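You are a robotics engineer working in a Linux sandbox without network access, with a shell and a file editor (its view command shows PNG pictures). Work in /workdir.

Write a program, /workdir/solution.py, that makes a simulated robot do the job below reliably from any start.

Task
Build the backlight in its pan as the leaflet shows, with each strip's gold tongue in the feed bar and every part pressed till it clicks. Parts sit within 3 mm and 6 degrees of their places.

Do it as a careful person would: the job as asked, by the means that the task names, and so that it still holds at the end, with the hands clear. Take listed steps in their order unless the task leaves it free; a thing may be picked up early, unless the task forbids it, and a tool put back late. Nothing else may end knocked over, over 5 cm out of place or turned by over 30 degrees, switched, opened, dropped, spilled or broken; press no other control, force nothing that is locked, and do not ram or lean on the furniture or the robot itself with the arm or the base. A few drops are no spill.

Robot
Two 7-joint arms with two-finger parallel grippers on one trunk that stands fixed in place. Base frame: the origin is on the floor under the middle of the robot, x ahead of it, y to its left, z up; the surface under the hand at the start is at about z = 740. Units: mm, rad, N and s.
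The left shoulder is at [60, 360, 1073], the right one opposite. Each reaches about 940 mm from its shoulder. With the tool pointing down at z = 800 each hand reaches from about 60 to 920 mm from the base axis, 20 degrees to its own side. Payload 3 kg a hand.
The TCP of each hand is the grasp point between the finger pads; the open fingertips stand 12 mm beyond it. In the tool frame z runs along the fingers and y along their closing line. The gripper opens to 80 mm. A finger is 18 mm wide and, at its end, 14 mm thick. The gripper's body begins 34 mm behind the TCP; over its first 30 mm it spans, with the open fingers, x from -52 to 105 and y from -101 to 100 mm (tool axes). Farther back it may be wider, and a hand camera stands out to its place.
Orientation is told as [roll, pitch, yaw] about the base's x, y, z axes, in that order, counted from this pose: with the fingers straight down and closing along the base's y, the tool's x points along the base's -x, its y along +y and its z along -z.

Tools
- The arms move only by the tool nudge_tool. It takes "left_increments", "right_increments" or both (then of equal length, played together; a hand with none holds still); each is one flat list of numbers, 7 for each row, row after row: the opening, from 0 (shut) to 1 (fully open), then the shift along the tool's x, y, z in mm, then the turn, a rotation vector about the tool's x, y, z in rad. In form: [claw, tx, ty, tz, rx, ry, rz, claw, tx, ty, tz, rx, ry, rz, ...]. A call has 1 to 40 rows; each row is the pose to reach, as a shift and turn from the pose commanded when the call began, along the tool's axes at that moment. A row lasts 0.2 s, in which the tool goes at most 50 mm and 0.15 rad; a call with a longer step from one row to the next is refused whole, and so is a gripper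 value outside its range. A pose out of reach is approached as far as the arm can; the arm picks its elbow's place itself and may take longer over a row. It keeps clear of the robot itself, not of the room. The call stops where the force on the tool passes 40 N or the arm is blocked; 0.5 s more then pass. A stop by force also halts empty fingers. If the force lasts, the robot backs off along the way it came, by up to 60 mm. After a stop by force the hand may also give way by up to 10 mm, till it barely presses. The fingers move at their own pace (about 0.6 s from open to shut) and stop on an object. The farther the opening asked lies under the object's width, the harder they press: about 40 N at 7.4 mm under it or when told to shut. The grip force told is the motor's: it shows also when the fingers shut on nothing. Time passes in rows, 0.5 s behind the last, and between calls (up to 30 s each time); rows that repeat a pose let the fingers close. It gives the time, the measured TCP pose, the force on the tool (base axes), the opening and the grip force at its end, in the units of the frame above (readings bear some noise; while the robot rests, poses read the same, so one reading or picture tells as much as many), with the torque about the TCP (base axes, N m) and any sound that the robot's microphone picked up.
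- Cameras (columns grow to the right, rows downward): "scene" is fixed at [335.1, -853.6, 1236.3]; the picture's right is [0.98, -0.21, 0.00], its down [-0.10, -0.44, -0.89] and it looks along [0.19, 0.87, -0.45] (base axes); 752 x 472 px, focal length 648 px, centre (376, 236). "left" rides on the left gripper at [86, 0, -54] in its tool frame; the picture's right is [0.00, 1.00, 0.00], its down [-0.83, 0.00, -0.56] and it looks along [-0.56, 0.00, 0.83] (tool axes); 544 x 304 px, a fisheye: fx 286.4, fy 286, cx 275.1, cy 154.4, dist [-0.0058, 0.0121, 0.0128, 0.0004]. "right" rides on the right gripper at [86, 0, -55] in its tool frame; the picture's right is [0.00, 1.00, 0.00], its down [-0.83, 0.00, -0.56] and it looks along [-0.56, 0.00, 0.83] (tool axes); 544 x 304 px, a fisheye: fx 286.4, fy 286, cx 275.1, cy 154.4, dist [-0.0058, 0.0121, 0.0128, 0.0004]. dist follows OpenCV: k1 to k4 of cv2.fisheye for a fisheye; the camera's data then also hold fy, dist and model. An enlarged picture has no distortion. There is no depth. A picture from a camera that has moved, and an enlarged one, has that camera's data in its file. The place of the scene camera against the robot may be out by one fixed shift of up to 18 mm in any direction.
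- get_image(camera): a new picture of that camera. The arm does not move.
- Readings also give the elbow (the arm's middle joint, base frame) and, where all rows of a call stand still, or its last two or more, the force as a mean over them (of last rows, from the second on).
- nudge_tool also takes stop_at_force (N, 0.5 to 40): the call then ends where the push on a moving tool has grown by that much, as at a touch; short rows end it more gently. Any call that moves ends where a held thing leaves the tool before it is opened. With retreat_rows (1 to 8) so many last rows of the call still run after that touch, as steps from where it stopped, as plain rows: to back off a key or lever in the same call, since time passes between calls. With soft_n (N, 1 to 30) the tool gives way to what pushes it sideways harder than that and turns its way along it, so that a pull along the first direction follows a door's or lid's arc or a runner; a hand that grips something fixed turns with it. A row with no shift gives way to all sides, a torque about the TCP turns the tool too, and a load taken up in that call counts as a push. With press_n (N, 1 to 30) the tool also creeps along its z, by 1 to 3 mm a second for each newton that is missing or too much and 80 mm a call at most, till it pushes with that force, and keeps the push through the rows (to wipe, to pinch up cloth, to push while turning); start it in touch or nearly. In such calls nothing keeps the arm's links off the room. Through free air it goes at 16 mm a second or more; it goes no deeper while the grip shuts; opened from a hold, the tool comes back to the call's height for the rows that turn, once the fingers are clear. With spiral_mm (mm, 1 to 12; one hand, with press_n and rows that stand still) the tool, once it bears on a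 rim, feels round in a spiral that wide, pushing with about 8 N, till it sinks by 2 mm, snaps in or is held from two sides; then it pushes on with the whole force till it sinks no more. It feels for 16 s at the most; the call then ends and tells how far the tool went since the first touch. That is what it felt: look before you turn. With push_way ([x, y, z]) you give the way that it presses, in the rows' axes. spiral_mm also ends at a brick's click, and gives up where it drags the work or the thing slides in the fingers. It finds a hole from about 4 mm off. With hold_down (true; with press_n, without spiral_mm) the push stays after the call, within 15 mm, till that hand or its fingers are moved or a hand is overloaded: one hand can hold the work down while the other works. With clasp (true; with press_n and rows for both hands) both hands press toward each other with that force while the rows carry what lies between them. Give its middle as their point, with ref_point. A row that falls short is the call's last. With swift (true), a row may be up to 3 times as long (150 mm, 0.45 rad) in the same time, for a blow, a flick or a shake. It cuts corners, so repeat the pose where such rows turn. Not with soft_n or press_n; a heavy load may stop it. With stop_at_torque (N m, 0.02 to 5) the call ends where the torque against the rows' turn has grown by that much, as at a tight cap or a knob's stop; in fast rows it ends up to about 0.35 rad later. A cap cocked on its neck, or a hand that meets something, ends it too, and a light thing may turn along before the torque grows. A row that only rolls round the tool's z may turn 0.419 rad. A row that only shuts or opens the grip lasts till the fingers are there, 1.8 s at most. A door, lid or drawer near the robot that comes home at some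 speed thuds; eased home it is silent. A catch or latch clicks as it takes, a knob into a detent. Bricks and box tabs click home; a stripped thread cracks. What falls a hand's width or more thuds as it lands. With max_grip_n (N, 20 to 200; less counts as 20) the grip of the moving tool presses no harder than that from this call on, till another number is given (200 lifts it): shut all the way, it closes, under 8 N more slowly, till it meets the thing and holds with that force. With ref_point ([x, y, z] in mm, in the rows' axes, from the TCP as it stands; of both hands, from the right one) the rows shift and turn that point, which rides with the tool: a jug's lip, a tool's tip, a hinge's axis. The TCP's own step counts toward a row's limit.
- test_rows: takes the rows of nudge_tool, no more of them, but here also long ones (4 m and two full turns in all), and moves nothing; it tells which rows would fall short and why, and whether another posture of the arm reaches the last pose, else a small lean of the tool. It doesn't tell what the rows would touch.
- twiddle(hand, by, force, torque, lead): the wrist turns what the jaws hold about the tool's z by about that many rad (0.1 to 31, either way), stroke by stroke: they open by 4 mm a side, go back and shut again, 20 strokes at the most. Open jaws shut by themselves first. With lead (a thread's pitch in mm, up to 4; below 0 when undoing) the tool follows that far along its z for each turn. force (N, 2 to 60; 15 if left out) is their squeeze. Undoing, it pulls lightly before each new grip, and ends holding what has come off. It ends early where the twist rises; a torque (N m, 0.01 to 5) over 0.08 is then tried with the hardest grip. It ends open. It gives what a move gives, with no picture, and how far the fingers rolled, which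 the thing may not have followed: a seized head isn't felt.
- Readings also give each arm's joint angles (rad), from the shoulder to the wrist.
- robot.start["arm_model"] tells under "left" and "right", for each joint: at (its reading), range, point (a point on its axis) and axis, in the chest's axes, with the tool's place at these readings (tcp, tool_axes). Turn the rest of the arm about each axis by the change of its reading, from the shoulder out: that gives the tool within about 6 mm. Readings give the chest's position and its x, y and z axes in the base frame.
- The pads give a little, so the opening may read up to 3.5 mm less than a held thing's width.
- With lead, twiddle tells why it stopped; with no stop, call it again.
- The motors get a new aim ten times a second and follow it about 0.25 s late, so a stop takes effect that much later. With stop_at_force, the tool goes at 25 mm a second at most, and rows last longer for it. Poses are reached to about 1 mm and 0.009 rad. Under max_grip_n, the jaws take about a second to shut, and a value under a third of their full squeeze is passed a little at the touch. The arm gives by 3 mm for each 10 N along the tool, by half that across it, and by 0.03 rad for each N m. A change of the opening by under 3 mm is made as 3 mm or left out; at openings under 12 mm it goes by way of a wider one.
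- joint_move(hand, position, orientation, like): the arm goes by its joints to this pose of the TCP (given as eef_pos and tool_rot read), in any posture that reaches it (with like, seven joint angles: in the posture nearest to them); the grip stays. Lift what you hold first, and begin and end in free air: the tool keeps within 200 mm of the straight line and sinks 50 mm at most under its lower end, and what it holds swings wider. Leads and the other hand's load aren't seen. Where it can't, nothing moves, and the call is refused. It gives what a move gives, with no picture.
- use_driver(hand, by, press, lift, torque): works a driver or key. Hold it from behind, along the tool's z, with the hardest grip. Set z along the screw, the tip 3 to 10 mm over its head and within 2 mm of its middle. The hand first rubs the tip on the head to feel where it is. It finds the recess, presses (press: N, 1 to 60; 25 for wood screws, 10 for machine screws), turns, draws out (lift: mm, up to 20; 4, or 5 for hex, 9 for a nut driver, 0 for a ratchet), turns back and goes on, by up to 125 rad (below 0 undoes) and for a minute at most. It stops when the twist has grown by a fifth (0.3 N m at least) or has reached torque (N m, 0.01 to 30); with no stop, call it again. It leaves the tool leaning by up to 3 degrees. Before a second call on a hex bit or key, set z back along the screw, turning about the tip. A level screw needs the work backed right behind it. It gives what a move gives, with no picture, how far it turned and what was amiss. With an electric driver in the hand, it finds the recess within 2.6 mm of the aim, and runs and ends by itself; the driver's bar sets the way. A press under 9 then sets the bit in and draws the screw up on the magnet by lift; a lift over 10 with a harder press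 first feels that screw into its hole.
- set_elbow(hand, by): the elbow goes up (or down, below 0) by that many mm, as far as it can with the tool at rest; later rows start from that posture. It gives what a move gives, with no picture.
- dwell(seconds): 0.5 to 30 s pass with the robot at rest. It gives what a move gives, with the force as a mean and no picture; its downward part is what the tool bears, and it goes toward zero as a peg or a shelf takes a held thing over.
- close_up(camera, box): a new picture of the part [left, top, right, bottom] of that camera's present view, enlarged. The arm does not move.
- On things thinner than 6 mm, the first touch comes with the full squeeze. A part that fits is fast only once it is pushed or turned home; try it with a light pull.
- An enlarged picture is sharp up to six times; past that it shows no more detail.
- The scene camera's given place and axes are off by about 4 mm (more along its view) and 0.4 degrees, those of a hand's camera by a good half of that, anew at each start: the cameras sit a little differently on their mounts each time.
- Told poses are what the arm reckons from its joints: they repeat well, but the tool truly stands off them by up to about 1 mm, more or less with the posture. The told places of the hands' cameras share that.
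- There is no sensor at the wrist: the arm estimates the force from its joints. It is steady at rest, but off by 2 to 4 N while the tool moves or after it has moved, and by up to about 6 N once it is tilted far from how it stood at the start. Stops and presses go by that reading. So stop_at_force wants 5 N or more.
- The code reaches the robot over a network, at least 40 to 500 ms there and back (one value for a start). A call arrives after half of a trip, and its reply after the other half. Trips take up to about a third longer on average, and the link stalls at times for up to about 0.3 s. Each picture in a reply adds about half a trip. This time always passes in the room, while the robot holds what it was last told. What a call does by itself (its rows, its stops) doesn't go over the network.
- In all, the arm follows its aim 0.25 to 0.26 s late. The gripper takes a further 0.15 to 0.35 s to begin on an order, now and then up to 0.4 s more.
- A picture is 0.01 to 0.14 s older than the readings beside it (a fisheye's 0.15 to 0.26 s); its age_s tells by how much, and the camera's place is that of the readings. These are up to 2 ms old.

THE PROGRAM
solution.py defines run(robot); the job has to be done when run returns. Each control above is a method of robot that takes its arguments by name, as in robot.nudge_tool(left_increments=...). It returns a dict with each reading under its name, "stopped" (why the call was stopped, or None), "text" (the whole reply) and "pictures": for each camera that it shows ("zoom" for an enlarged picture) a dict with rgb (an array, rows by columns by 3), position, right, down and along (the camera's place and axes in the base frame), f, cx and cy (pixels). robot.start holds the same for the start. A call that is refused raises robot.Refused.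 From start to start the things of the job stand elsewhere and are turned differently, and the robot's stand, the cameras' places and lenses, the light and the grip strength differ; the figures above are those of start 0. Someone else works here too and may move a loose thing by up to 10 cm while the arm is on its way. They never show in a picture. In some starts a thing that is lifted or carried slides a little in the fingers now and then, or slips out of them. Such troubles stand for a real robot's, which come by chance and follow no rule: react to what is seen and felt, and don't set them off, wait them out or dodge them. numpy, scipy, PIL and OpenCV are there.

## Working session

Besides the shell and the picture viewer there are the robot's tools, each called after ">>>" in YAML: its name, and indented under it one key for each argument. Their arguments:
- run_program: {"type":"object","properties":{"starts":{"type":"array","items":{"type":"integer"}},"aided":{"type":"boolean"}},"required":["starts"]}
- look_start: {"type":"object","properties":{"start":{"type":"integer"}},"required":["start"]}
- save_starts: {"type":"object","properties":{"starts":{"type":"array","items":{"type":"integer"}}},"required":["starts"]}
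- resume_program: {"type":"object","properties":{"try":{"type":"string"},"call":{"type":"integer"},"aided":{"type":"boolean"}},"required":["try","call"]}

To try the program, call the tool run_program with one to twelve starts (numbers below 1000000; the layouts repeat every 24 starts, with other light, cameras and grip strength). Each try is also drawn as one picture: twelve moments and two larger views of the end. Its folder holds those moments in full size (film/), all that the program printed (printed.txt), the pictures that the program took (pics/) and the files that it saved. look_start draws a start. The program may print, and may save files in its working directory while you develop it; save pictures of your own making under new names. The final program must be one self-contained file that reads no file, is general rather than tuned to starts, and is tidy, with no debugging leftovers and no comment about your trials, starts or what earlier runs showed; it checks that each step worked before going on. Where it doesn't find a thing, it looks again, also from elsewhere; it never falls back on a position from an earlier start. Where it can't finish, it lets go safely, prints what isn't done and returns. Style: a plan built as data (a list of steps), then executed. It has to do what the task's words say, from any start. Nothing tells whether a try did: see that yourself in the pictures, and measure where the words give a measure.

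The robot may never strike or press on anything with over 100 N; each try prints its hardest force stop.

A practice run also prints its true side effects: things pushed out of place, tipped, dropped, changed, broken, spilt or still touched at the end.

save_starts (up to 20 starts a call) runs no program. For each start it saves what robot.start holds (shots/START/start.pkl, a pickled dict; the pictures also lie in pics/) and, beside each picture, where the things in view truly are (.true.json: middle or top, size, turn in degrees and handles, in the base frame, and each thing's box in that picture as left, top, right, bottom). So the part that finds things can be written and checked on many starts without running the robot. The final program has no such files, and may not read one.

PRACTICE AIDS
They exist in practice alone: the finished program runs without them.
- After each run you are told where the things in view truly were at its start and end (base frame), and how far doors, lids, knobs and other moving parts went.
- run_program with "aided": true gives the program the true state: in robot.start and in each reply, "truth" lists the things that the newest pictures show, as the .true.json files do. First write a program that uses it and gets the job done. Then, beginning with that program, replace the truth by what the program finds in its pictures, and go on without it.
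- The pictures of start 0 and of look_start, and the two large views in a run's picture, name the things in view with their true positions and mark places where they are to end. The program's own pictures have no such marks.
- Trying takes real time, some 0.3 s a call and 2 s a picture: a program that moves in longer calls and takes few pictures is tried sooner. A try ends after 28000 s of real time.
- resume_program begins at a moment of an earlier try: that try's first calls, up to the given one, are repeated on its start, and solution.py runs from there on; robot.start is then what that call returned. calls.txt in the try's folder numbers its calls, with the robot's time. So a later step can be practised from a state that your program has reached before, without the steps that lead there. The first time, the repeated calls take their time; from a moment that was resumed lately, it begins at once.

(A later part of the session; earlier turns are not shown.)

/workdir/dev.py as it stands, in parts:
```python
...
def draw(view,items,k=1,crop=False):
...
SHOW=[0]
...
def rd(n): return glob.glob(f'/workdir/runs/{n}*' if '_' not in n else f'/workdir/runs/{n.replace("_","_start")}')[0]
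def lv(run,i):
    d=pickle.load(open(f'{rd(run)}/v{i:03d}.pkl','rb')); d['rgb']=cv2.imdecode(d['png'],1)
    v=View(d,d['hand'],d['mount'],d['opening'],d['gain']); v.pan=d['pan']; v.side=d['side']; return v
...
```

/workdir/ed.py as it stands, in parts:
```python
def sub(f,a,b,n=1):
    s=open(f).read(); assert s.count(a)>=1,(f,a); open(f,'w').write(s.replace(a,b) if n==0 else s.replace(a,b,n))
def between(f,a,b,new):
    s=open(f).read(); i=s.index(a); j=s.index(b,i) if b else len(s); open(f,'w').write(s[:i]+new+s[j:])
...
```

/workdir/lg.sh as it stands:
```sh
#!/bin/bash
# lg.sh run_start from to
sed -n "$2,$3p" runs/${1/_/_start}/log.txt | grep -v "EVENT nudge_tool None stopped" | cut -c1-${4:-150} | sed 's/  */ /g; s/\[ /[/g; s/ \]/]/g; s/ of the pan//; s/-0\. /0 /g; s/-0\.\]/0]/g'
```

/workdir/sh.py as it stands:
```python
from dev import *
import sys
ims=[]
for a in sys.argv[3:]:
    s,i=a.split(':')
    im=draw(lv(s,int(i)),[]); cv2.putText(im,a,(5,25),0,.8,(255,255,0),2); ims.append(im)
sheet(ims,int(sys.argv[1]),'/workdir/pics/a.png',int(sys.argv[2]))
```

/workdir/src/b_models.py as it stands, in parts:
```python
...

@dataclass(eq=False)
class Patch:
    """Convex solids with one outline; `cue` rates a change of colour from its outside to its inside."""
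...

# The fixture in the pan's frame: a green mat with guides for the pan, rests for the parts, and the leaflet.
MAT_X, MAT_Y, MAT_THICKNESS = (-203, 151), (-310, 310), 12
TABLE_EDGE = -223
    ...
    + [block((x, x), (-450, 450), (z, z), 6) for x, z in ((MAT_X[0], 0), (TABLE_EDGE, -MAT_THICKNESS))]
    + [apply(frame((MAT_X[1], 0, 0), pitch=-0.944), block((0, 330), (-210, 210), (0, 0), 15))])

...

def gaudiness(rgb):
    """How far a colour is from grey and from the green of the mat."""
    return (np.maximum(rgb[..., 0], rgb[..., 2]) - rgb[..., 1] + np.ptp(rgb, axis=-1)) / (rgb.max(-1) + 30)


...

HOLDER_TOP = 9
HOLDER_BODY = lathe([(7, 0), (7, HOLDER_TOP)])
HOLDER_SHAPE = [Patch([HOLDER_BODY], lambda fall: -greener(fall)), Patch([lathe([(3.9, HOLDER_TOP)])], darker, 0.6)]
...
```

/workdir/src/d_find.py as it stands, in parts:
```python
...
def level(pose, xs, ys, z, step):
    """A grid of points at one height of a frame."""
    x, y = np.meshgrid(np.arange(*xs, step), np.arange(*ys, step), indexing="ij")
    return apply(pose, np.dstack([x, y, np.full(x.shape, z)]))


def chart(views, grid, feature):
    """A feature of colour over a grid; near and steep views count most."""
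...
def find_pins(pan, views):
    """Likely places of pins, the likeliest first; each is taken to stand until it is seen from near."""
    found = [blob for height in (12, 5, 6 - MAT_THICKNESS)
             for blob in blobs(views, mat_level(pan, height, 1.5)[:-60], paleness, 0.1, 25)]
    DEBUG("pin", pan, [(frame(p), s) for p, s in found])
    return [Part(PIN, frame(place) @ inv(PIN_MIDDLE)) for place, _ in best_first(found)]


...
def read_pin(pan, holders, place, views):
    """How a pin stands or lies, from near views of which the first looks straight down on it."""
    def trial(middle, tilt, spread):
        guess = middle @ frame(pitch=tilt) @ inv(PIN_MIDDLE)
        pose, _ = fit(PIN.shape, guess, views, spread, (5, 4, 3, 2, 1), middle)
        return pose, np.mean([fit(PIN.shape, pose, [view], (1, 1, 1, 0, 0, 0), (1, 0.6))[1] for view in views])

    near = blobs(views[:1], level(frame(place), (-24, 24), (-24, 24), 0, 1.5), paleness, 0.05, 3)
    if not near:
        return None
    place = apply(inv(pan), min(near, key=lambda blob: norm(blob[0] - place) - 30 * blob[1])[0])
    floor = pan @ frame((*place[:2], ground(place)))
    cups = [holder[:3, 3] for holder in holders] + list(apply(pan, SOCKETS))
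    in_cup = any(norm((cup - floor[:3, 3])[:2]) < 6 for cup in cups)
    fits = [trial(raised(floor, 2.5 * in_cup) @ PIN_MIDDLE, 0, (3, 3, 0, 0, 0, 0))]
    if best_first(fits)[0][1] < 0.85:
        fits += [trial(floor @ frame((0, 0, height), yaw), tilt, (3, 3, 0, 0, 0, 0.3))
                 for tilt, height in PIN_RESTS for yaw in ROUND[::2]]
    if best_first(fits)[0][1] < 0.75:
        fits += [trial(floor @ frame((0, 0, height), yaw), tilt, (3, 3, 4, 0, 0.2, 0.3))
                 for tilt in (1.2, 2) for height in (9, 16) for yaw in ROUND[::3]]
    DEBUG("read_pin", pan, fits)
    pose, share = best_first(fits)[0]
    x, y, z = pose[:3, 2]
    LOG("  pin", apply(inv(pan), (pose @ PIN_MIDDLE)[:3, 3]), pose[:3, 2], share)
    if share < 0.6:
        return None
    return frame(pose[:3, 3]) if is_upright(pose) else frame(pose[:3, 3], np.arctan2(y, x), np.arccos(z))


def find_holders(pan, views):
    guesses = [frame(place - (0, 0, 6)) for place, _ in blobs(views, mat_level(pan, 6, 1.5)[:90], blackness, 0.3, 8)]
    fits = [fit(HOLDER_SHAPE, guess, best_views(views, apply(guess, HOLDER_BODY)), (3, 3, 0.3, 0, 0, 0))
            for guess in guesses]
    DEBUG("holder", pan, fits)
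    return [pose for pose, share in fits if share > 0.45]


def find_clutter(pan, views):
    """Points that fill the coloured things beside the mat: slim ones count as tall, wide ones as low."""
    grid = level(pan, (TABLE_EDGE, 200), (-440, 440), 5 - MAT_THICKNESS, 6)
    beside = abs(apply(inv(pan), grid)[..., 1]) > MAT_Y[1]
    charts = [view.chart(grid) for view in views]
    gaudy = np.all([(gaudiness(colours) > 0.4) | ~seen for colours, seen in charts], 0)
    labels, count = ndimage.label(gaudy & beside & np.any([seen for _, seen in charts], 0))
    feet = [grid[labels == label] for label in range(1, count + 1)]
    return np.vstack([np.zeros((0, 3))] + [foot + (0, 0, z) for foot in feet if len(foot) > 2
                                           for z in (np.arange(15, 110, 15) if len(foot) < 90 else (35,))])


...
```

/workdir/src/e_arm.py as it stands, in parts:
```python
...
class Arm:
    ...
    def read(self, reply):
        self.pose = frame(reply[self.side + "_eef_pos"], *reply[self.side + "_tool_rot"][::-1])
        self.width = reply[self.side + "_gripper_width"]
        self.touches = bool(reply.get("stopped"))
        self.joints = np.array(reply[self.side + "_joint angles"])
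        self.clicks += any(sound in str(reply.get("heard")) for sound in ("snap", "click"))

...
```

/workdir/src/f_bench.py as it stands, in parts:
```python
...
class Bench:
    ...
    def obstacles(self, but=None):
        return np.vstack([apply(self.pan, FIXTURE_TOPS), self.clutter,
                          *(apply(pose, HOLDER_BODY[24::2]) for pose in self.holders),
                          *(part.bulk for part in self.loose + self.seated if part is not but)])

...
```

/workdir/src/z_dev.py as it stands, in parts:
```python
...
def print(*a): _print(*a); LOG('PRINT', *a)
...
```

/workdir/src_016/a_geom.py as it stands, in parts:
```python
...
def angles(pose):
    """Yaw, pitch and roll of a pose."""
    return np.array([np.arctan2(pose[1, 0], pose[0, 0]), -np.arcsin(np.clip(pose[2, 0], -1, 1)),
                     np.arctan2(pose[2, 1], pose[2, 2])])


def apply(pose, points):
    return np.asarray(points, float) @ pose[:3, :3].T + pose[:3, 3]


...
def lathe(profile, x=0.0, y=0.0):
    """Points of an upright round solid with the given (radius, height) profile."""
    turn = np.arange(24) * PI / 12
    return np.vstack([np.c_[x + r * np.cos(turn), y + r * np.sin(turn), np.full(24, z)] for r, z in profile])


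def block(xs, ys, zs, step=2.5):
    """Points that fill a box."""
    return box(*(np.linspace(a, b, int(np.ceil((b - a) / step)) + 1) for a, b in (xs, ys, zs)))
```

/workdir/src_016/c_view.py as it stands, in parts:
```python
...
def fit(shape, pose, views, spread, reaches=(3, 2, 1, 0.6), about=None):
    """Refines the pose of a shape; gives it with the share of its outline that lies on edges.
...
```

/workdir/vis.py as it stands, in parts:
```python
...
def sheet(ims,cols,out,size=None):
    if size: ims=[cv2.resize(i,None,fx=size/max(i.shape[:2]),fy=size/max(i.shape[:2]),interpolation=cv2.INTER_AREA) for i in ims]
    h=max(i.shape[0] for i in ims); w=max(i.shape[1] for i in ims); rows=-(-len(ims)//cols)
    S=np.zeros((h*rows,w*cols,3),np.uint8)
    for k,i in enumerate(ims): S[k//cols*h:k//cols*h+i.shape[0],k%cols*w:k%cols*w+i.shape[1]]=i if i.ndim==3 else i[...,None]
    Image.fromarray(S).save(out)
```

```bash
cd /workdir && ./lg.sh 017_13 84 99 130 | grep -vE "parked|untangled|  pan|holder| pan "; ./lg.sh 017_13 138 201 130 | grep -vE "parked|untangled|  pan|holder| pan |survey|support pin at \(-48, 75\)$"; echo; ./lg.sh 017_18 34 73 130 | grep -vE "parked|untangled|  pan|holder| pan "; grep -B6 "stopped in row [23]" runs/017_start{0,8,10}/log.txt | grep -E "option|at |PRINT" | cut -c15-150 | sed 's/  */ /g'
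```

```text
[v70 c277] pre [0. -0.63 -0.16 0 0 0.] 0.9
[v70 c281] at [0.08 -0.17 -0.04 5. 2. -0.51]
[v70 c282] gripped 20.7 [0. 0.56 -0.1 0 0 0]
[v74 c299] pin [-21.45 -319.18 -0.25] [-0.68 -0.66 0.32] 0.24
[v76 c304] pin [96.91 331.89 15.11] [0.78 -0.08 -0.62] 0.35
[v78 c309] pin [-14.8 -327.43 -4.9] [0.39 0.9 0.2] 0.25
[v84 c321] pin [96.39 -155.12 6.5] [-0.01 -1. 0.] 0.28
[v86 c325] pin [-216.78 -204.33 3.52] [0.52 -0.64 -0.56] 0.26
[v88 c331] option 33.37 right [-6.7 14.88] [-221.22 -223.18 1.2 -0.2 0.] [-163.18 -246.82 13.2 -0.78 0.]
[v89 c334] pre [0. -0.25 -0.03 0 0. 0.] 0.97
[v89 c337] at [-0.38 0.06 16.56 -3.99 -5.01 3.8]
[v89 c337] PRINT support pin at (0, -5): the fingers met something on their way down to the support pin
[v118 c444] gripped 12.1 [-0.1 0.06 0.4 0. 0 0.]
[v119 c447] hold [0. 0 -0.12 0 0. 0.] 0.9
[v119 c449] down 1.23 [0.29 0.12 1.23 0.03 -2.02 -4.38] 2
[v119 c454] press 24 0.61 [0.74 -0.13] 1 [-0.4 0.1 1.7]
[v119 c455] option 76.65 right [-6.7 14.88] [-221.64 -222.41 1.2 -0.19 0] [-163.18 -246.82 13.2 -0.78 0.]
[v120 c458] pre [0. -0.37 0.07 0. 0. 0] 0.93
[v120 c463] at [-0.57 -0.34 15.66 0.01 -5. 3.93]
[v120 c463] PRINT support pin at (-48, 75): the fingers met something on their way down to the support pin
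[v132 c490] pin [-216.84 -222.92 -5.5] [-0.59 0.8 0.] 0.93
[v134 c494] pin [-210.6 -239.03 -1.72] [-0.25 -0.66 -0.71] 0.75
[v134 c494] option 47.29 right [-6.7 15.6] [-220.96 -221.12 1.2 -0.41 0.] [-147.25 -246.1 13.2 -1.05 0.]
[v135 c497] pre [0. -0.37 -0.4 0. 0. 0.] 0.98
[v135 c502] at [0.13 -0.5 11.76 2. -2. -3.07]
[v135 c502] PRINT support pin at (-48, 75): the fingers met something on their way down to the support pin
[v147 c529] pin [-217.13 -222.44 -5.5] [-0.6 0.8 0.] 0.93
[v149 c533] pin [-211.12 -238.94 -1.92] [0.19 0.62 0.76] 0.93
[v149 c533] option 46.94 right [-6.7 15.6] [-221.26 -220.64 1.2 2.73 0.] [-141.1 -262.75 13.2 0.53 0]
[v150 c537] pre [0. 0.42 0.39 0. 0. 0] 0.7
[v150 c541] at [-0.33 0.02 11.56 -2. 2. -1.5]
[v150 c541] PRINT support pin at (-48, 75): the fingers met something on their way down to the support pin
[v162 c569] pin [-217.44 -222.54 -5.5] [-0.58 0.82 0.] 0.82
[v164 c573] pin [-211.12 -239.13 -2.48] [0.19 0.63 0.75] 0.96
[v164 c573] option 54.68 right [-6.7 15.6] [-221.52 -220.65 1.2 -0.43 0] [-177.25 -261.1 13.2 -1.04 0]
[v165 c576] pre [0 -0.27 -0.37 0. 0. 0.] 0.88
[v165 c582] at [0.14 -0.28 11.46 4. -7. -1.19]
[v165 c582] PRINT support pin at (-48, 75): the fingers met something on their way down to the support pin
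[v177 c609] pin [-216.89 -222.88 -5.5] [-0.6 0.8 0.] 0.91
[v179 c613] pin [-210.62 -239.07 -2.32] [-0.22 -0.65 -0.73] 0.74
[v179 c613] option 55.36 right [-6.7 15.6] [-221.01 -221.09 1.2 2.73 0] [-141.1 -262.75 13.2 0.53 0.]
[v180 c617] pre [0 0.25 0.55 0 0. 0.] 0.76
[v180 c623] at [0.11 -0.14 11.96 3. 0. 1.76]
[v180 c623] PRINT support pin at (-48, 75): the fingers met something on their way down to the support pin
[v192 c651] pin [-216.89 -222.5 -5.5] [-0.6 0.8 0.] 0.93
[v194 c655] pin [-210.62 -238.69 -3.8] [-0.25 -0.68 -0.7] 0.76
[v194 c655] option 60.27 right [-6.69 11.27] [-211.02 -243.17 1.3 1.48 0.] [-161.16 -245.65 13.3 -1.31 0.]
[v195 c658] pre [1.14 -0.55 -1.17 0 0 0.] 0.44
[v195 c658] PRINT support pin at (-48, 75): the support pin is no longer where it was seen

[v50 c141] pin [-166.23 -258.9 11.53] [-0.01 0. 1.] 0.53
[v52 c145] pin [-104.06 -261.97 6.5] [0.98 0.19 0.] 0.96
[v54 c151] pin [99.54 330.25 0.92] [-0.94 -0.01 0.34] 0.37
[v60 c164] pin [-14.26 -320.51 13.06] [0.34 -0.67 0.66] 0.24
[v62 c170] PRINT support pin at (48, 75): the left arm was stopped in row 13 (left hand): the force on the tool passed 
[v72 c192] survey trip(4,-194,13) trip(4,194,12) trip(4,240,12) trip(4,286,12) bar(-166,130,13) rail(2,-288,0) rail(2,-242,0) pi
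[v72 c192] support pin at (48, 75)
[v74 c196] pin [-104.2 -262.02 6.5] [0.98 0.19 0.] 0.96
[v76 c200] pin [-121.2 -229.24 6.5] [0.84 0.55 0.] 0.98
[v78 c204] pin [-153.09 -112.08 6.5] [-1. 0.05 0.] 0.99
[v80 c208] pin [-181.01 -84.98 11.7] [0. 0. 1.] 1.0
[v82 c212] pin [-173.45 -10.28 6.5] [-0.71 -0.7 0.] 0.99
[v82 c212] option 0.79 right [0. 20.5] [-181.01 -84.98 20.5 0.26 0] [48. 75. 25.3 0. 0]
[v83 c215] pre [-0.46 -0.2 0. 0. 0. 0.] 0.98
[v83 c219] at [-0.18 -0.67 -0.42 -3. 2. -1.8]
[v83 c220] gripped 12.2 [0. -0.7 0. 0. 0 0.]
[v84 c223] hold [0 0 1.58 0 0. 0.] 0.86
[v84 c228] down 4.31 [-0.2 0.1 4.31 3. -2. 0.85] 0
[v85 c230] hold [0 0 0.03 0. 0. 0.] 0.86
[v85 c233] down 5.21 [0.78 -0.2 5.21 3. -4. 1.01] 0
[v86 c235] hold [0. 0. 0 0 0 0.] 0.88
[v86 c240] down 1.4 [-0.1 0.01 1.4 -3.98 0.04 -8.11] 0
[v86 c248] press 24 1.07 [0.62 1.24] 0 [-1.6 1.2 3.7]
[v86 c251] press 30 -0.03 [1.32 1.64] 0 [-6.2 -4.2 26.3]
[v86 c252] support pin at (48, -85)
[v86 c252] option 10.83 right [-9.56 14.47] [-155.91 -111.82 16.06 3.09 0.75] [-169.68 -80.59 21.64 0. -0.4]
[v87 c257] pre [0. -0.42 0.11 0. 0. 0] 0.79
[v87 c265] at [-3.15 -0.35 2.29 -3.55 2. 1.66]
[v87 c265] PRINT support pin at (48, -85): the fingers met something on their way down to the support pin
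0/log.txt-[v86 c308] option 0.41 right [ 0. 20.5] [-165.23 -128.06 20.5 0. -0. ] [ 0. -5. 25.3 -0. -0. ]
0/log.txt-[v87 c321] at [-0.79 0.23 0.34 7. -8. 0.03]
0/log.txt:[v87 c323] PRINT support pin at (0, -5) of the pan: the right arm was stopped in row 3 (right hand): the force on the tool cha
0/log.txt-[v113 c439] option 9.54 right [ 2.04 16.63] [-155.84 -174.48 18.58 -0.13 -0. ] [-159.51 -81.05 19.24 -0. -0.
0/log.txt-[v114 c452] at [-0.39 -0.26 -0.54 0.01 3. -5.85]
0/log.txt:[v114 c454] PRINT support pin at (-48, 75) of the pan: the right arm was stopped in row 3 (right hand): the force on the tool 
8/log.txt-[v92 c366] option 0.77 right [ 0. 20.5] [-164.94 -81. 20.5 0.52 -0. ] [ 0. -5. 25.3 -0. -0. ]
8/log.txt-[v93 c375] at [ 0.43 0.36 0.71 -3. 0.01 -3.6 ]
8/log.txt:[v93 c377] PRINT support pin at (0, -5) of the pan: the right arm was stopped in row 2 (right hand): the force on the tool cha
10/log.txt-[v87 c396] option 10.1 right [ 1.91 16.74] [-162.6 -228.49 19.47 -1.2 -0. ] [-160.53 -127.29 19.39 -0. -0.
10/log.txt-[v88 c406] at [ 0.21 -0.51 -0.44 -4. 3. -0.94]
10/log.txt:[v88 c408] PRINT support pin at (-48, -85) of the pan: the right arm was stopped in row 3 (right hand): the force on the tool
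```

```bash
cd /workdir && export OMP_NUM_THREADS=1 OPENBLAS_NUM_THREADS=1; ./lg.sh 017_13 80 84 150; python3 sh.py 4 400 017_13:70 017_13:71 017_13:72 017_13:88 017_18:49 017_18:50 017_3:92 017_3:77
```

```text
[v69 c268] down 1.22 [-0.08 0.19 1.22 1. -2. -2.2] 1
[v69 c273] press 24 0.16 [1.49 -0.19] 1 [-0.4 -1.4 1.]
[v69 c274] support pin at (0, -5)
[v69 c274] option 30.87 right [-6.7 11.7] [-136.27 -239.53 13.2 -1.05 0] [-179.5 -220. 13.2 0. 0.]
[v70 c277] pre [0. -0.63 -0.16 0 0 0.] 0.9
```

View /workdir/pics/a.png

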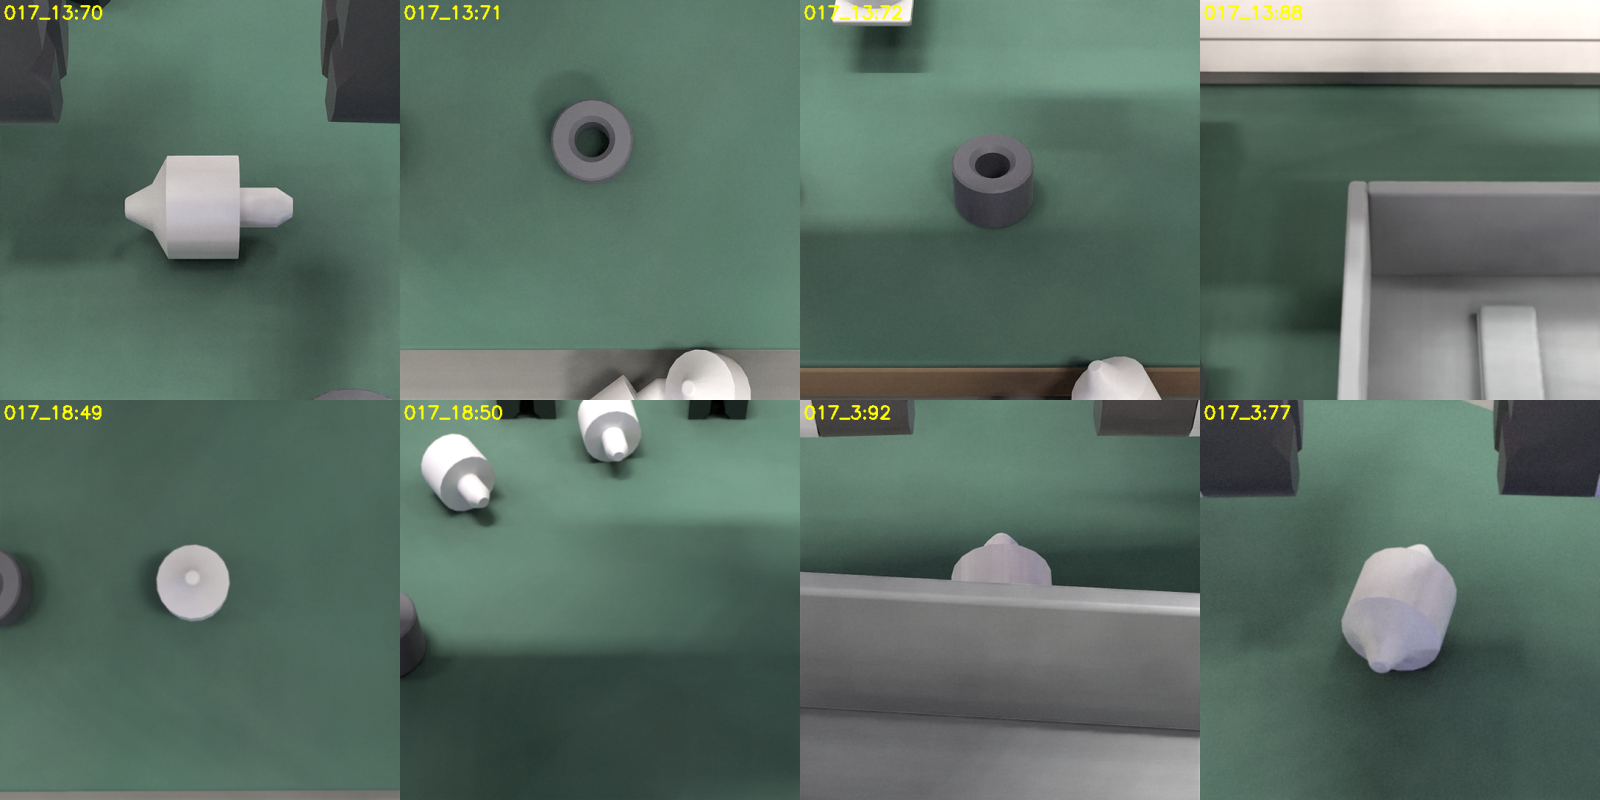

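```bash
cd /workdir && export OMP_NUM_THREADS=1 OPENBLAS_NUM_THREADS=1; sed -n 166,172p runs/017_start18/calls.txt | cut -c1-200; python3 - <<'E'
from dev import *
for i in range(53,64):
    v=lv('017_18',i); print(i,v.side,(inv(v.pan)@v.hand_pose)[:3,3],angles(v.hand_pose))
vs=[lv('017_18',i) for i in range(33,43)]
print([ (inv(v.pan)@v.hand_pose)[2,3].round() for v in vs])
c=apply(inv(vs[0].pan),find_clutter(vs[0].pan,vs))
for s in (1,-1):
    q=c[c[:,1]*s>0]; 
    for z in np.unique(q[:,2].round()): 
        r=q[q[:,2].round()==z]
        if z in (28,98): print(s,z,len(r),r.min(0),r.max(0))
SHOW[0]=30; find_pins(vs[0].pan,vs)
E
```

```text
166 302.5 s nudge_tool
167 302.6 s close_up
168 305.0 s nudge_tool
169 305.1 s close_up
170 308.8 s nudge_tool
171 309.7 s nudge_tool
172 313.3 s nudge_tool
53 left [150.2  331.82  69.98] [0.  0.3 0. ]
54 left [ 77.1  331.97  72.48] [ 0.  0. -0.]
55 right [ 127.28 -124.07   69.48] [-0.   0.3  0. ]
56 right [  54.18 -124.32   72.98] [ 0. -0. -0.]
57 right [ 160.37 -145.89   83.48] [-0.    0.23  0.01]
58 right [  83.36 -150.64   64.48] [ 0.01  0.07 -0.01]
59 right [  42.54 -323.51   52.88] [-0.   0.3 -0. ]
60 right [ -30.76 -323.26   55.58] [-0.   -0.   -0.01]
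61 left [127.73  81.23  69.58] [-0.01  0.3  -0.  ]
62 left [54.73 81.28 72.58] [ 0. -0.  0.]
63 left [-119.27  220.71  128.88] [-0.    0.32 -0.  ]
[np.float64(123.0), np.float64(123.0), np.float64(212.0), np.float64(230.0), np.float64(230.0), np.float64(123.0), np.float64(122.0), np.float64(213.0), np.float64(229.0), np.float64(230.0)]
1 98.0 32 [-175.  358.   98.] [149. 436.  98.]
-1 28.0 492 [ -85. -440.   28.] [  77. -320.   28.]
-1 98.0 89 [-175. -440.   98.] [ 197. -338.   98.]
pin [-152 -112 12] [0 0 0] 0.91 | [-105 -260 12] [0 0 0] 0.88 | [-104 -262 5] [0 0 0] 0.88 | [-172 -10 12] [0 0 0] 0.87 | [-153 -112 5] [0 0 0] 0.87 | [-172 -10 5] [0 0 0] 0.86 | [-182 -85 12] [0 0 0] 0.76 | [-167 59 12] [0 0 0] 0.76 | [-166 202 12] [0 0 0] 0.76 | [-167 -260 12] [0 0 0] 0.72 | [-104 -267 -6] [0 0 0] 0.70 | [-167 -262 5] [0 0 0] 0.69 | [-166 202 5] [0 0 0] 0.67 | [-167 107 12] [0 0 0] 0.66 | [-182 -85 5] [0 0 0] 0.65 | [-167 61 5] [0 0 0] 0.63 | [-166 155 12] [0 0 0] 0.63 | [118 -196 5] [0 0 0] 0.56 | [-176 -10 -6] [0 0 0] 0.55 | [-166 -264 -6] [0 0 0] 0.54 | [112 -195 12] [0 0 0] 0.53 | [118 242 5] [0 0 0] 0.53 | [-102 194 5] [0 0 0] 0.53 | [-166 106 5] [0 0 0] 0.52 | [-166 156 5] [0 0 0] 0.52 | [-104 194 12] [0 0 0] 0.50 | [-167 200 -6] [0 0 0] 0.49 | [126 245 -6] [0 0 0] 0.48 | [-126 287 12] [0 0 0] 0.48 | [112 240 12] [0 0 0] 0.45
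```

```bash
cd /workdir && ./lg.sh 017_18 313 321 130; ./lg.sh 017_18 336 341 130; grep -h "hold" runs/017_start*/log.txt | python3 -c "
import sys,re
import numpy as np
r=[[float(x) for x in re.findall(r'-?\d+\.\d*',l.split('hold')[1])] for l in sys.stdin]
r=np.array(r); print(len(r)); print(np.sort(np.linalg.norm(r[:,:3],axis=1))[-12:].round(1), np.sort(r[:,6])[:12])"; grep -h -B1 "  down" runs/017_start*/log.txt | grep -A1 "  pan" | grep down | awk '{print $4}' | sort -n | tr '\n' ' '
```

```text
[v236 c949] down 3.69 [0.82 0.72 3.66 -2.38 0.8 -3.87] 3
[v236 c949] ARC False
[v239 c956] pin [-165.43 -172.82 14.2] [0. 0. 1.] 0.98
[v239 c956] option 0.62 right [0. 20.5] [-165.43 -172.82 23. 0. 0] [-48. 75. 25.3 0. 0]
[v240 c959] pre [0.18 -0.27 0. 0. 0. 0.] 0.92
[v240 c968] at [0.06 -0.29 0.18 0. 1. -4.]
[v240 c969] gripped 12.2 [-0.2 -0.59 -0.3 -0.01 1. 9.]
[v241 c972] hold [0 0. 2.44 0. 0 0.] 0.31
[v241 c972] PRINT support pin at (-48, 75): the support pin is not rightly in the fingers
[v256 c1029] gripped 12.2 [-0.1 -0.35 0.3 0 0. -8.]
[v258 c1043] pin [-174.44 259.19 6.5] [-0.02 1. 0.] 0.82
[v258 c1043] option 13.03 left [-9.31 15.54] [-174.49 263.03 15.81 1.59 0.85] [-169.1 -35.33 22.64 0. -0.3]
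[v259 c1046] pre [0. -0.03 0.36 0. 0. 0] 0.77
[v259 c1049] at [-19.63 -0.29 17.92 -3.32 -3. -0.61]
[v259 c1049] PRINT support pin at (-48, 75): the fingers met something on their way down to the support pin
0.11 0.15 0.67 0.69 0.7 0.79 0.87 0.87 0.87 0.89 0.91 0.97 1.0 1.04 1.04 1.1 1.13 1.14 1.15 1.17 1.18 1.19 1.21 1.22 1.23 1.25 1.25 1.29 1.31 1.4 1.43 1.47 1.49 1.51 1.55 1.63 1.64 1.65 1.66 1.79 1.81 1.9 2.82 3.59 3.83 4.13 4.31 4.58 4.67 4.78 4.89 4.97 5.21 Traceback (most recent call last):
  File "<string>", line 5, in <module>
    r=np.array(r); print(len(r)); print(np.sort(np.linalg.norm(r[:,:3],axis=1))[-12:].round(1), np.sort(r[:,6])[:12])
ValueError: setting an array element with a sequence. The requested array has an inhomogeneous shape after 1 dimensions. The detected shape was (360,) + inhomogeneous part.
```

```bash
cd /workdir && export OMP_NUM_THREADS=1 OPENBLAS_NUM_THREADS=1; grep -h -B3 -E "  down [345]" runs/017_start*/log.txt | grep -B2 -A1 "  pan" | sed 's/  */ /g' | cut -c1-90 | head -40; python3 sh.py 4 400 017_18:241 017_18:259 017_18:84 017_18:86
```

```text
[v75 c299] gripped 11.7 [-0.15 -0.25 -0. -6. -4.01 7. ]
[v76 c302] hold [-0. 0. 1.97 0. 0. -0. ] 0.44
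[v76 c302] pan [ 0.3 -0.13 -0.07 0. 0. 0.19] 0.89
[v76 c304] down 4.13 [-0.65 -0.11 4.13 7. 0.99 -0.94] 3
--
[v83 c220] gripped 12.2 [ 0. -0.7 0. 0. -0. 0. ]
[v84 c223] hold [-0. -0. 1.58 -0. 0. 0. ] 0.86
[v84 c223] pan [-0.09 0.02 -0.03 0. 0. 0.2 ] 0.69
[v84 c228] down 4.31 [-0.2 0.1 4.31 3. -2. 0.85] 0
[v85 c230] hold [-0. -0. 0.03 0. 0. 0. ] 0.86
[v85 c230] pan [ 0.02 -0. 0. 0. 0. -0.16] 0.64
[v85 c233] down 5.21 [ 0.78 -0.2 5.21 3. -4. 1.01] 0
--
[v52 c141] gripped 12.0 [ 0.03 0.59 -0. -0. -0. 0. ]
[v53 c144] hold [-0. -0. 0.66 -0. 0. 0. ] 0.73
[v53 c144] pan [ 0.03 0.02 -0.11 0. 0. -0.35] 0.71
[v53 c149] down 4.97 [-0.17 0.33 4.97 4. -2. -1.42] 0
[v54 c151] hold [ 0. 0. -0.1 -0. 0. 0. ] 0.69
[v54 c151] pan [-0.06 -0.03 -0.02 0. 0. 0.13] 0.7
[v54 c156] down 4.89 [0.59 0.76 4.89 3.99 0. 5.45] 0
--
[v53 c150] gripped 12.0 [ 0. -0.3 -0. 0. 0. 0. ]
[v54 c153] hold [-0. -0. 1.14 -0. -0. 0. ] 0.85
[v54 c153] pan [ 0.43 -0.77 0.15 0. 0. -0.28] 0.73
[v54 c158] down 3.59 [-0.11 0.04 3.59 -0. -0.01 3.81] 0
--
[v110 c424] gripped 14.3 [-0.08 1.04 0.6 -3. 0.01 7. ]
[v111 c427] hold [ 0. -0. -0.58 -0. 0. 0. ] 0.74
[v111 c427] pan [ 0.24 -0.02 -0.04 0. 0. -0.47] 0.83
[v111 c430] down 4.67 [ 0.08 -0.26 4.67 -2. 0. 0.05] 2
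[v112 c432] hold [-0. 0. 0.11 -0. -0. -0. ] 0.72
[v112 c432] pan [-0.05 0.02 0. 0. 0. -0.36] 0.75
[v112 c437] down 3.83 [ 0.93 -0.28 3.83 0. -2. 0.42] 2
--
[v53 c164] gripped 11.8 [-0.1 -0.07 -0. 4. -9. 0. ]
[v54 c167] hold [-0. -0. 0.67 0. 0. 0. ] 1.0
[v54 c167] pan [-0.25 -0.12 -0.01 0. 0. 0.04] 0.71
[v54 c168] down 4.58 [ 0.25 -0.4 4.58 -3. -2.01 1.96] 0
[v55 c170] hold [-0. -0. 0.02 0. 0. 0. ] 1.0
[v55 c170] pan [-0.11 -0.1 0.01 0. 0. 0.07] 0.83
```

View /workdir/pics/a.png

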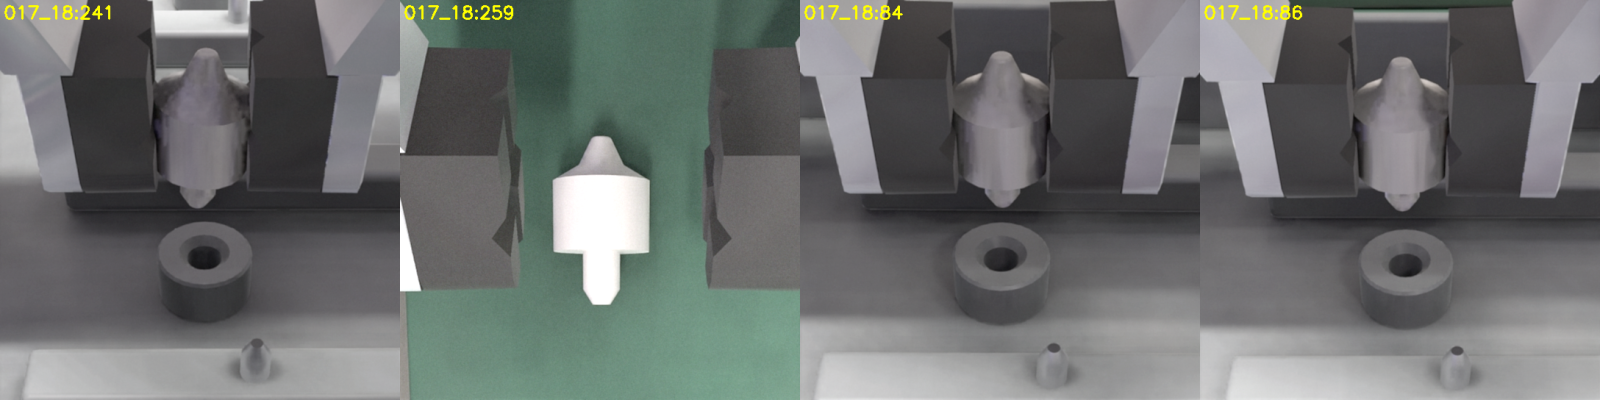

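```bash
cd /workdir && export OMP_NUM_THREADS=1 OPENBLAS_NUM_THREADS=1; python3 - <<'E'
from dev import *
ims=[]
for run in ('017_18','017_9','017_23'):
    vs=[lv(run,i) for i in range(10,20)]
    pan=vs[0].pan
    if run=='017_18': ims+= [draw(v,[]) for v in vs if v.side=='left'][::4]
    grid = level(pan, (TABLE_EDGE, 200), (-440, 440), 5 - MAT_THICKNESS, 2)
    ch=[v.chart(grid) for v in vs]
    def sat(rgb): return np.ptp(rgb,axis=-1)/(rgb.max(-1)+30)
    g=np.min([np.where(s,sat(c),9) for c,s in ch],0); g[g>8]=0
    ims.append(cv2.applyColorMap(np.clip(g*400,0,255).astype(np.uint8),cv2.COLORMAP_JET)[::-1,::-1,::-1].copy())
    j=apply(inv(pan),grid); m=norm(j[...,:2]-(-163,352),axis=-1)<15; t=(j[...,1]<-330)&(abs(j[...,0]+120)<15)
    print(np.percentile(g[m],[10,50,90]),np.percentile(g[t],[10,50,99]))
sheet(ims,3,'pics/a.png',500)
E
```

```text
[0.02 0.17 0.32] [0.05 0.05 0.07]
[0.03 0.07 0.28] [0.04 0.05 0.06]
[0.02 0.07 0.29] [0.05 0.06 0.07]
```

View /workdir/pics/a.png

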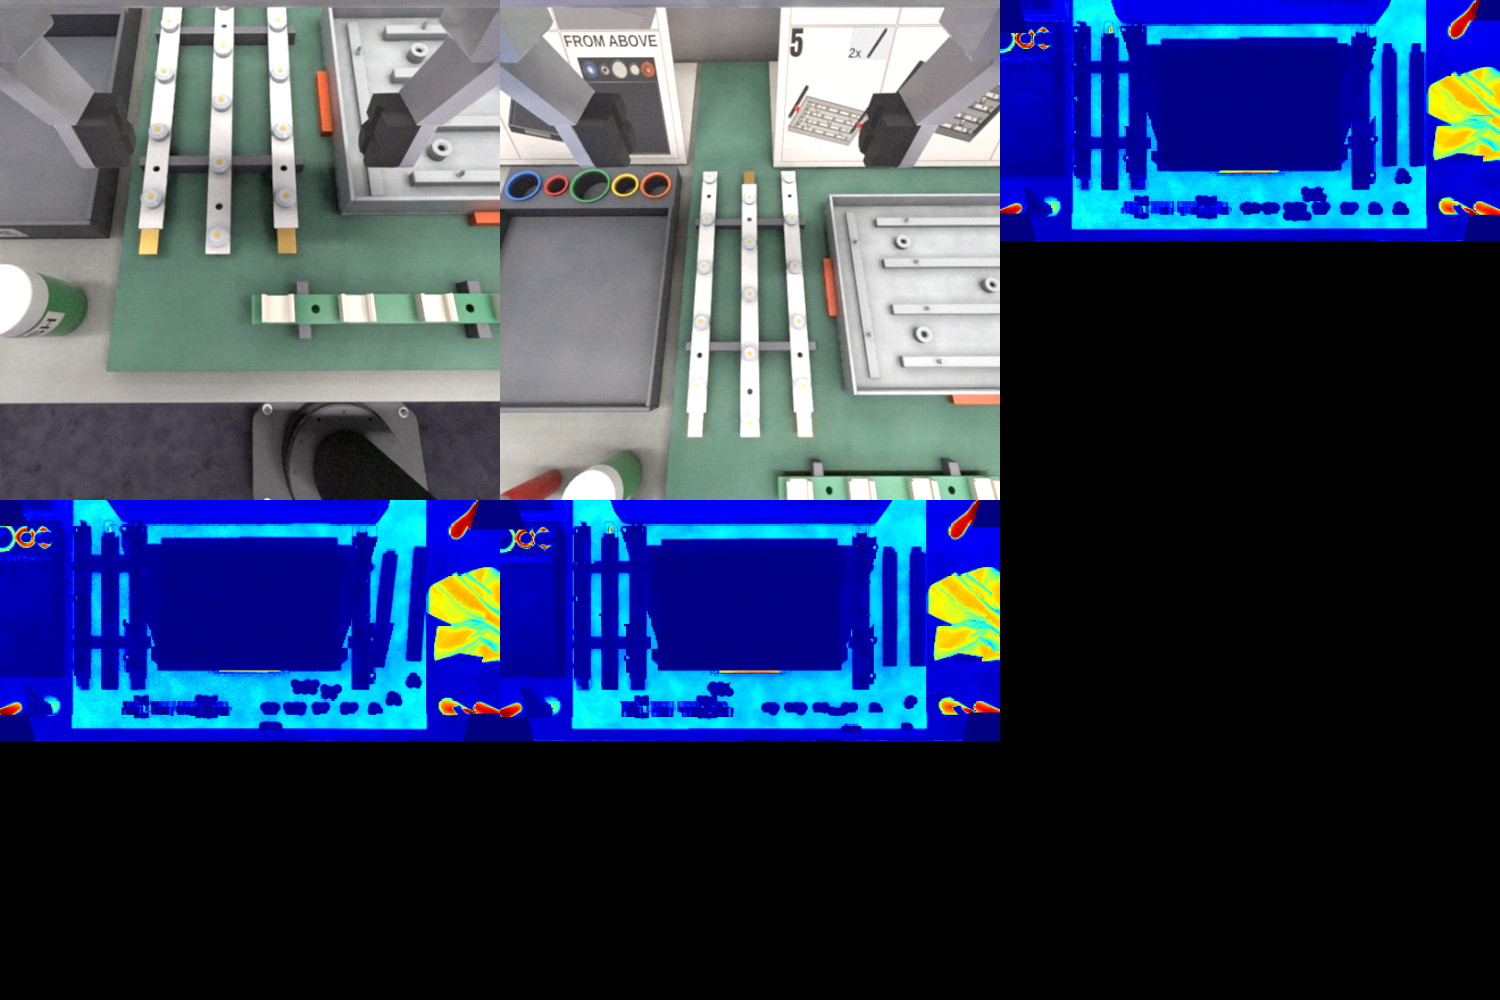

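```bash
cd /workdir && export OMP_NUM_THREADS=1 OPENBLAS_NUM_THREADS=1; cp -r src src_017; python3 - <<'E'
from ed import *
sub(M,'''HOLDER_TOP = 9
HOLDER_BODY = lathe([(7, 0), (7, HOLDER_TOP)])''','''HOLDER_TOP = 10
HOLDER_BODY = lathe([(7.5, 0), (7.5, HOLDER_TOP - 0.5), (7, HOLDER_TOP)])''')
sub(B,"HOLDER_BODY[24::2]","HOLDER_BODY[-24::2]")
between(M,"def gaudiness(rgb):","@dataclass(eq=False)\nclass Kind",'''def saturation(rgb):
    return np.ptp(rgb, axis=-1) / (rgb.max(-1) + 30)


''')
sub(M,"block((0, 330), (-210, 210), (0, 0), 15)","block((0, 330), (-210, 530), (0, 0), 15)")
sub(M,"rests for the parts, and the leaflet.","rests for the parts, and the leaflets.")
sub(D,"[..., 1]) > MAT_Y[1]\n","[..., 1]) > MAT_Y[1] + 6\n")
sub(D,"gaudy = np.all([(gaudiness(colours) > 0.4)","coloured = np.all([(saturation(colours) > 0.2)")
sub(D,"label(gaudy &","label(coloured &")
sub(D,"2.5 * in_cup","3 * in_cup")
sub(D,"return [pose for pose, share in fits if share > 0.45]","return [pose for pose, share in fits if share > 0.4]")
E
cat ed.py; grep -n "def saturation" -A8 src/b_models.py; python3 - <<'E'
from dev import *
SHOW[0]=8
for run in ('017_18','017_9','017_13','017_0','017_3','017_8'):
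    vs=[lv(run,i) for i in range(10,20)]; pan=vs[0].pan
    h=find_holders(pan,vs); print('  ',[tuple((inv(pan)@p)[:2,3].round(1).tolist()) for p in h])
    c=apply(inv(pan),find_clutter(pan,vs)); t=c[c[:,2]>90]
    print('  tall',[ (len(q),q.min(0)[:2].round().tolist(),q.max(0)[:2].round().tolist()) for q in (t[(t[:,0]<0)&(abs(t[:,1]-345)<25)],t[(t[:,0]<0)&(abs(t[:,1]+345)<25)],t[(t[:,0]>0)&(t[:,1]>0)]) if len(q)])
E
```

```text
def sub(f,a,b,n=1):
    s=open(f).read(); assert s.count(a)>=1,(f,a); open(f,'w').write(s.replace(a,b) if n==0 else s.replace(a,b,n))
def between(f,a,b,new):
    s=open(f).read(); i=s.index(a); j=s.index(b,i) if b else len(s); open(f,'w').write(s[:i]+new+s[j:])
G,M,V,D,A,B,J,Z=('src/'+n+'.py' for n in 'a_geom b_models c_view d_find e_arm f_bench g_job z_dev'.split())
127:def saturation(rgb):
128-    return np.ptp(rgb, axis=-1) / (rgb.max(-1) + 30)
129-
130-
131-@dataclass(eq=False)
132-class Kind:
133-    """A kind of part. Its frame has the origin under its middle, x along it and z up."""
134-    name: str
135-    solids: list
holder [-165 -173 0] [0 0 0] 0.93 | [-165 -219 0] [0 0 0] 0.90 | [-166 -127 1] [0 0 0] 0.87 | [-166 -35 0] [0 0 0] 0.84 | [-165 -81 0] [0 0 0] 0.79 | [-179 77 0] [0 0 0] 0.26 | [-149 78 0] [0 0 0] 0.23 | [-153 182 0] [0 0 0] 0.22
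   [(-165.4, -218.6), (-165.6, -126.8), (-165.5, -172.6), (-165.5, -81.0), (-166.0, -35.1)]
  tall [(11, [-175.0, 334.0], [-151.0, 352.0]), (22, [-175.0, -368.0], [-151.0, -338.0]), (17, [119.0, 358.0], [143.0, 412.0])]
holder [-165 -172 0] [0 0 0] 0.99 | [-165 -127 1] [0 0 0] 0.95 | [-166 -218 0] [0 0 0] 0.93 | [-165 -80 0] [0 0 0] 0.85 | [-165 -35 0] [0 0 0] 0.69 | [-181 182 0] [0 0 0] 0.31 | [-154 76 0] [0 0 0] 0.21 | [-149 186 0] [0 0 0] 0.18
   [(-165.6, -218.4), (-165.4, -34.7), (-165.4, -172.2), (-165.5, -126.5), (-165.3, -80.2)]
  tall [(11, [-169.0, 334.0], [-151.0, 358.0]), (22, [-175.0, -368.0], [-151.0, -338.0]), (36, [113.0, 358.0], [149.0, 436.0])]
holder [-166 -174 0] [0 0 0] 0.92 | [-166 -220 0] [0 0 0] 0.88 | [-166 -82 0] [0 0 0] 0.84 | [-165 -128 0] [0 0 0] 0.80 | [-166 -35 0] [0 0 0] 0.78 | [-205 -219 0] [0 0 0] 0.20 | [-150 78 0] [0 0 0] 0.18 | [-150 186 0] [0 0 0] 0.11
   [(-165.4, -127.9), (-165.9, -35.4), (-165.7, -173.6), (-165.8, -219.6), (-165.8, -81.5)]
  tall [(10, [-175.0, 334.0], [-151.0, 352.0]), (21, [-175.0, -368.0], [-151.0, -338.0]), (31, [107.0, 358.0], [149.0, 436.0])]
holder [-166 -81 0] [0 0 0] 0.95 | [-166 -127 0] [0 0 0] 0.95 | [-166 -219 0] [0 0 0] 0.92 | [-166 -173 0] [0 0 0] 0.89 | [-166 -35 0] [0 0 0] 0.75 | [-153 183 0] [0 0 0] 0.29 | [-153 72 0] [0 0 0] 0.27 | [-177 185 0] [0 0 0] 0.20
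   [(-166.3, -126.8), (-166.2, -172.8), (-166.2, -218.7), (-166.3, -81.0), (-166.3, -34.8)]
  tall [(13, [-175.0, 334.0], [-151.0, 358.0]), (23, [-175.0, -368.0], [-151.0, -338.0]), (23, [113.0, 358.0], [149.0, 436.0])]
holder [-167 -219 0] [0 0 0] 0.89 | [-167 -173 0] [0 0 0] 0.88 | [-167 -127 0] [0 0 0] 0.86 | [-166 -35 0] [0 0 0] 0.82 | [-167 -81 0] [0 0 0] 0.82 | [-153 188 0] [0 0 0] 0.26 | [-181 78 0] [0 0 0] 0.23 | [-152 78 0] [0 0 0] 0.22
   [(-166.9, -127.0), (-167.0, -219.1), (-167.0, -172.9), (-166.8, -81.1), (-166.2, -35.2)]
  tall [(12, [-175.0, 334.0], [-151.0, 352.0]), (22, [-175.0, -368.0], [-151.0, -338.0]), (22, [113.0, 358.0], [149.0, 436.0])]
holder [-166 -127 0] [0 0 0] 0.98 | [-166 -81 0] [0 0 0] 0.98 | [-166 -173 0] [0 0 0] 0.96 | [-166 -219 0] [0 0 0] 0.92 | [-166 -35 0] [0 0 0] 0.86 | [-182 72 0] [0 0 0] 0.23 | [-153 183 0] [0 0 0] 0.22 | [-152 78 0] [0 0 0] 0.22
   [(-166.0, -126.8), (-165.8, -218.8), (-165.8, -172.8), (-165.9, -80.8), (-166.0, -34.8)]
  tall [(13, [-175.0, 334.0], [-151.0, 352.0]), (22, [-175.0, -368.0], [-151.0, -338.0]), (23, [119.0, 358.0], [149.0, 418.0])]
```

```bash
cd /workdir && export OMP_NUM_THREADS=1 OPENBLAS_NUM_THREADS=1; cat > t13.py <<'E'
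from dev import *
import re
for s in (0,2,3,8,9,10,13,21,23):
    run=f'017_{s}'; L=open(rd(run)+'/log.txt').read().split('\n'); last=None
    vs=[lv(run,i) for i in range(10,20)]; H=[inv(vs[0].pan)@h for h in find_holders(vs[0].pan,vs)]
    out=[]
    for l in L:
        if ' holder ' in l: last=int(l[2:l.index(' ')])
        if last and '  pin ' in l:
            if '14.2' in l:
                x,y=[float(t) for t in re.findall(r'-?\d+\.\d*',l)[:2]]
                v=lv(run,last); h=min(H,key=lambda p:abs(p[1,3]-y))
                p,sh=fit(HOLDER_SHAPE,v.pan@h,[v],(1,1.5,1))
                out.append(f"{h[0,3]-x:+.1f}>{(inv(v.pan)@p)[0,3]-x:+.1f} z{(inv(v.pan)@p)[2,3]:+.1f} s{sh:.2f}")
            last=None
    print(s,' | '.join(out))
E
python3 t13.py
```

```text
Traceback (most recent call last):
  File "/workdir/t13.py", line 13, in <module>
    p,sh=fit(HOLDER_SHAPE,v.pan@h,[v],(1,1.5,1))
         ~~~^^^^^^^^^^^^^^^^^^^^^^^^^^^^^^^^^^^^
  File "<string>", line 443, in fit
  File "<string>", line 413, in adjust
  File "<string>", line 443, in <lambda>
  File "<string>", line 35, in twist
cv2.error: OpenCV(4.12.0) /io/opencv/modules/calib3d/src/calibration_base.cpp:131: error: (-2:Unspecified error) in function 'void cv::Rodrigues(cv::InputArray, cv::OutputArray, cv::OutputArray)'
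> Input matrix must be 1x3 or 3x1 for a rotation vector, or 3x3 for a rotation matrix:
>     '((srcSz == Size(3, 1) || srcSz == Size(1, 3)) && srccn == 1) || (srcSz == Size(1, 1) && srccn == 3) || (srcSz == Size(3, 3) && srccn == 1)'
> where
>     'srcSz' is [1 x 0]
```

```bash
cd /workdir && export OMP_NUM_THREADS=1 OPENBLAS_NUM_THREADS=1; sed -i 's/(1,1.5,1))/(1,1.5,1,0,0,0))/' t13.py; python3 t13.py; cat t10.py
```

```text
0 -1.3>-0.9 z+0.1 s0.83
2 -0.6>-0.8 z-0.1 s0.94 | -0.8>-0.9 z+0.1 s0.91 | -0.2>-0.6 z+0.0 s0.94
3 -1.6>-1.2 z+0.6 s0.96
8 -0.4>-0.7 z+0.1 s0.83 | -0.1>-0.5 z-0.0 s0.93
9 +1.3>+0.4 z+0.7 s0.90 | +0.1>-0.4 z+0.7 s0.90 | +0.3>+0.1 z+1.0 s0.90
10 -0.9>-1.1 z+0.1 s0.91 | -0.4>-0.6 z-0.0 s0.79
13 +1.3>+0.7 z+0.6 s0.71 | +0.6>+0.1 z+0.6 s0.79
21 +1.6>-0.3 z-0.1 s0.91 | +2.5>-0.1 z-0.5 s0.88 | +1.8>-0.1 z-0.3 s0.89
23 +0.6>-0.6 z-0.6 s0.72 | -0.0>-1.2 z-0.8 s0.76 | +1.0>-0.2 z-0.9 s0.72
from dev import *
import sys
class Fake:
    class Refused(Exception): pass
    def __init__(s,n): s.start=pickle.load(open(f'shots/{n}/start.pkl','rb'))
    def test_rows(s,**k): return {'text':'every row is in reach'}
def mk(r,ids=range(10,20),done=0):
    j=Job(Fake(int(r.split('_')[1])%24),PLAN); V=[lv(r,i) for i in ids]; j.pan=V[0].pan; j.done=PLAN[:done]
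    it=iter(V); j.view_from=lambda *a: next(it); j.travel=lambda *a,**k:None
    for a in j.arms: a.untangle=lambda:None
    j.survey(); return j
if __name__=='__main__':
  for r in sys.argv[1:]:
    j=mk(r)
    for st in PLAN:
        t=time.time(); P=j.parts(PIN) if st.kind is PIN else j.next_parts(st.kind)
        if st is PLAN[9]:
            for xyz,h,tilt in (((-144.8,-28.5,6.5),.4,PI/2),((-215.5,-225.8,-5.5),2.14,PI/2),((-219.6,-134,-5.5),3.12,PI/2),((-185,-199,8.2),1,2.34),((4,-76,9.5),3.1,PI/2),((50,-67,11),-1.57,2.34),((-104.6,-100,6.5),1.57,PI/2),((-175,240,6.5),0.2,PI/2)):
                P[0].pose=j.pan@frame(xyz,h,tilt)@inv(PIN_MIDDLE); j.pick_up=j.set_down=j.right_up=j.let_go=lambda *a:None; j.lay_down=lambda:print('   relay',end=' ')
                t=time.time(); j.stand_up(P); print(round(time.time()-t,1))
            j.loose.remove(P[0]); continue
        c=j.choose(P,functools.partial(seats_for,st.kind,j.pan@st.seat)); c.part.pose=c.goal; j.loose.remove(c.part); j.done.append(st)
        if time.time()-t>1.5: print(time.time()-t)
```

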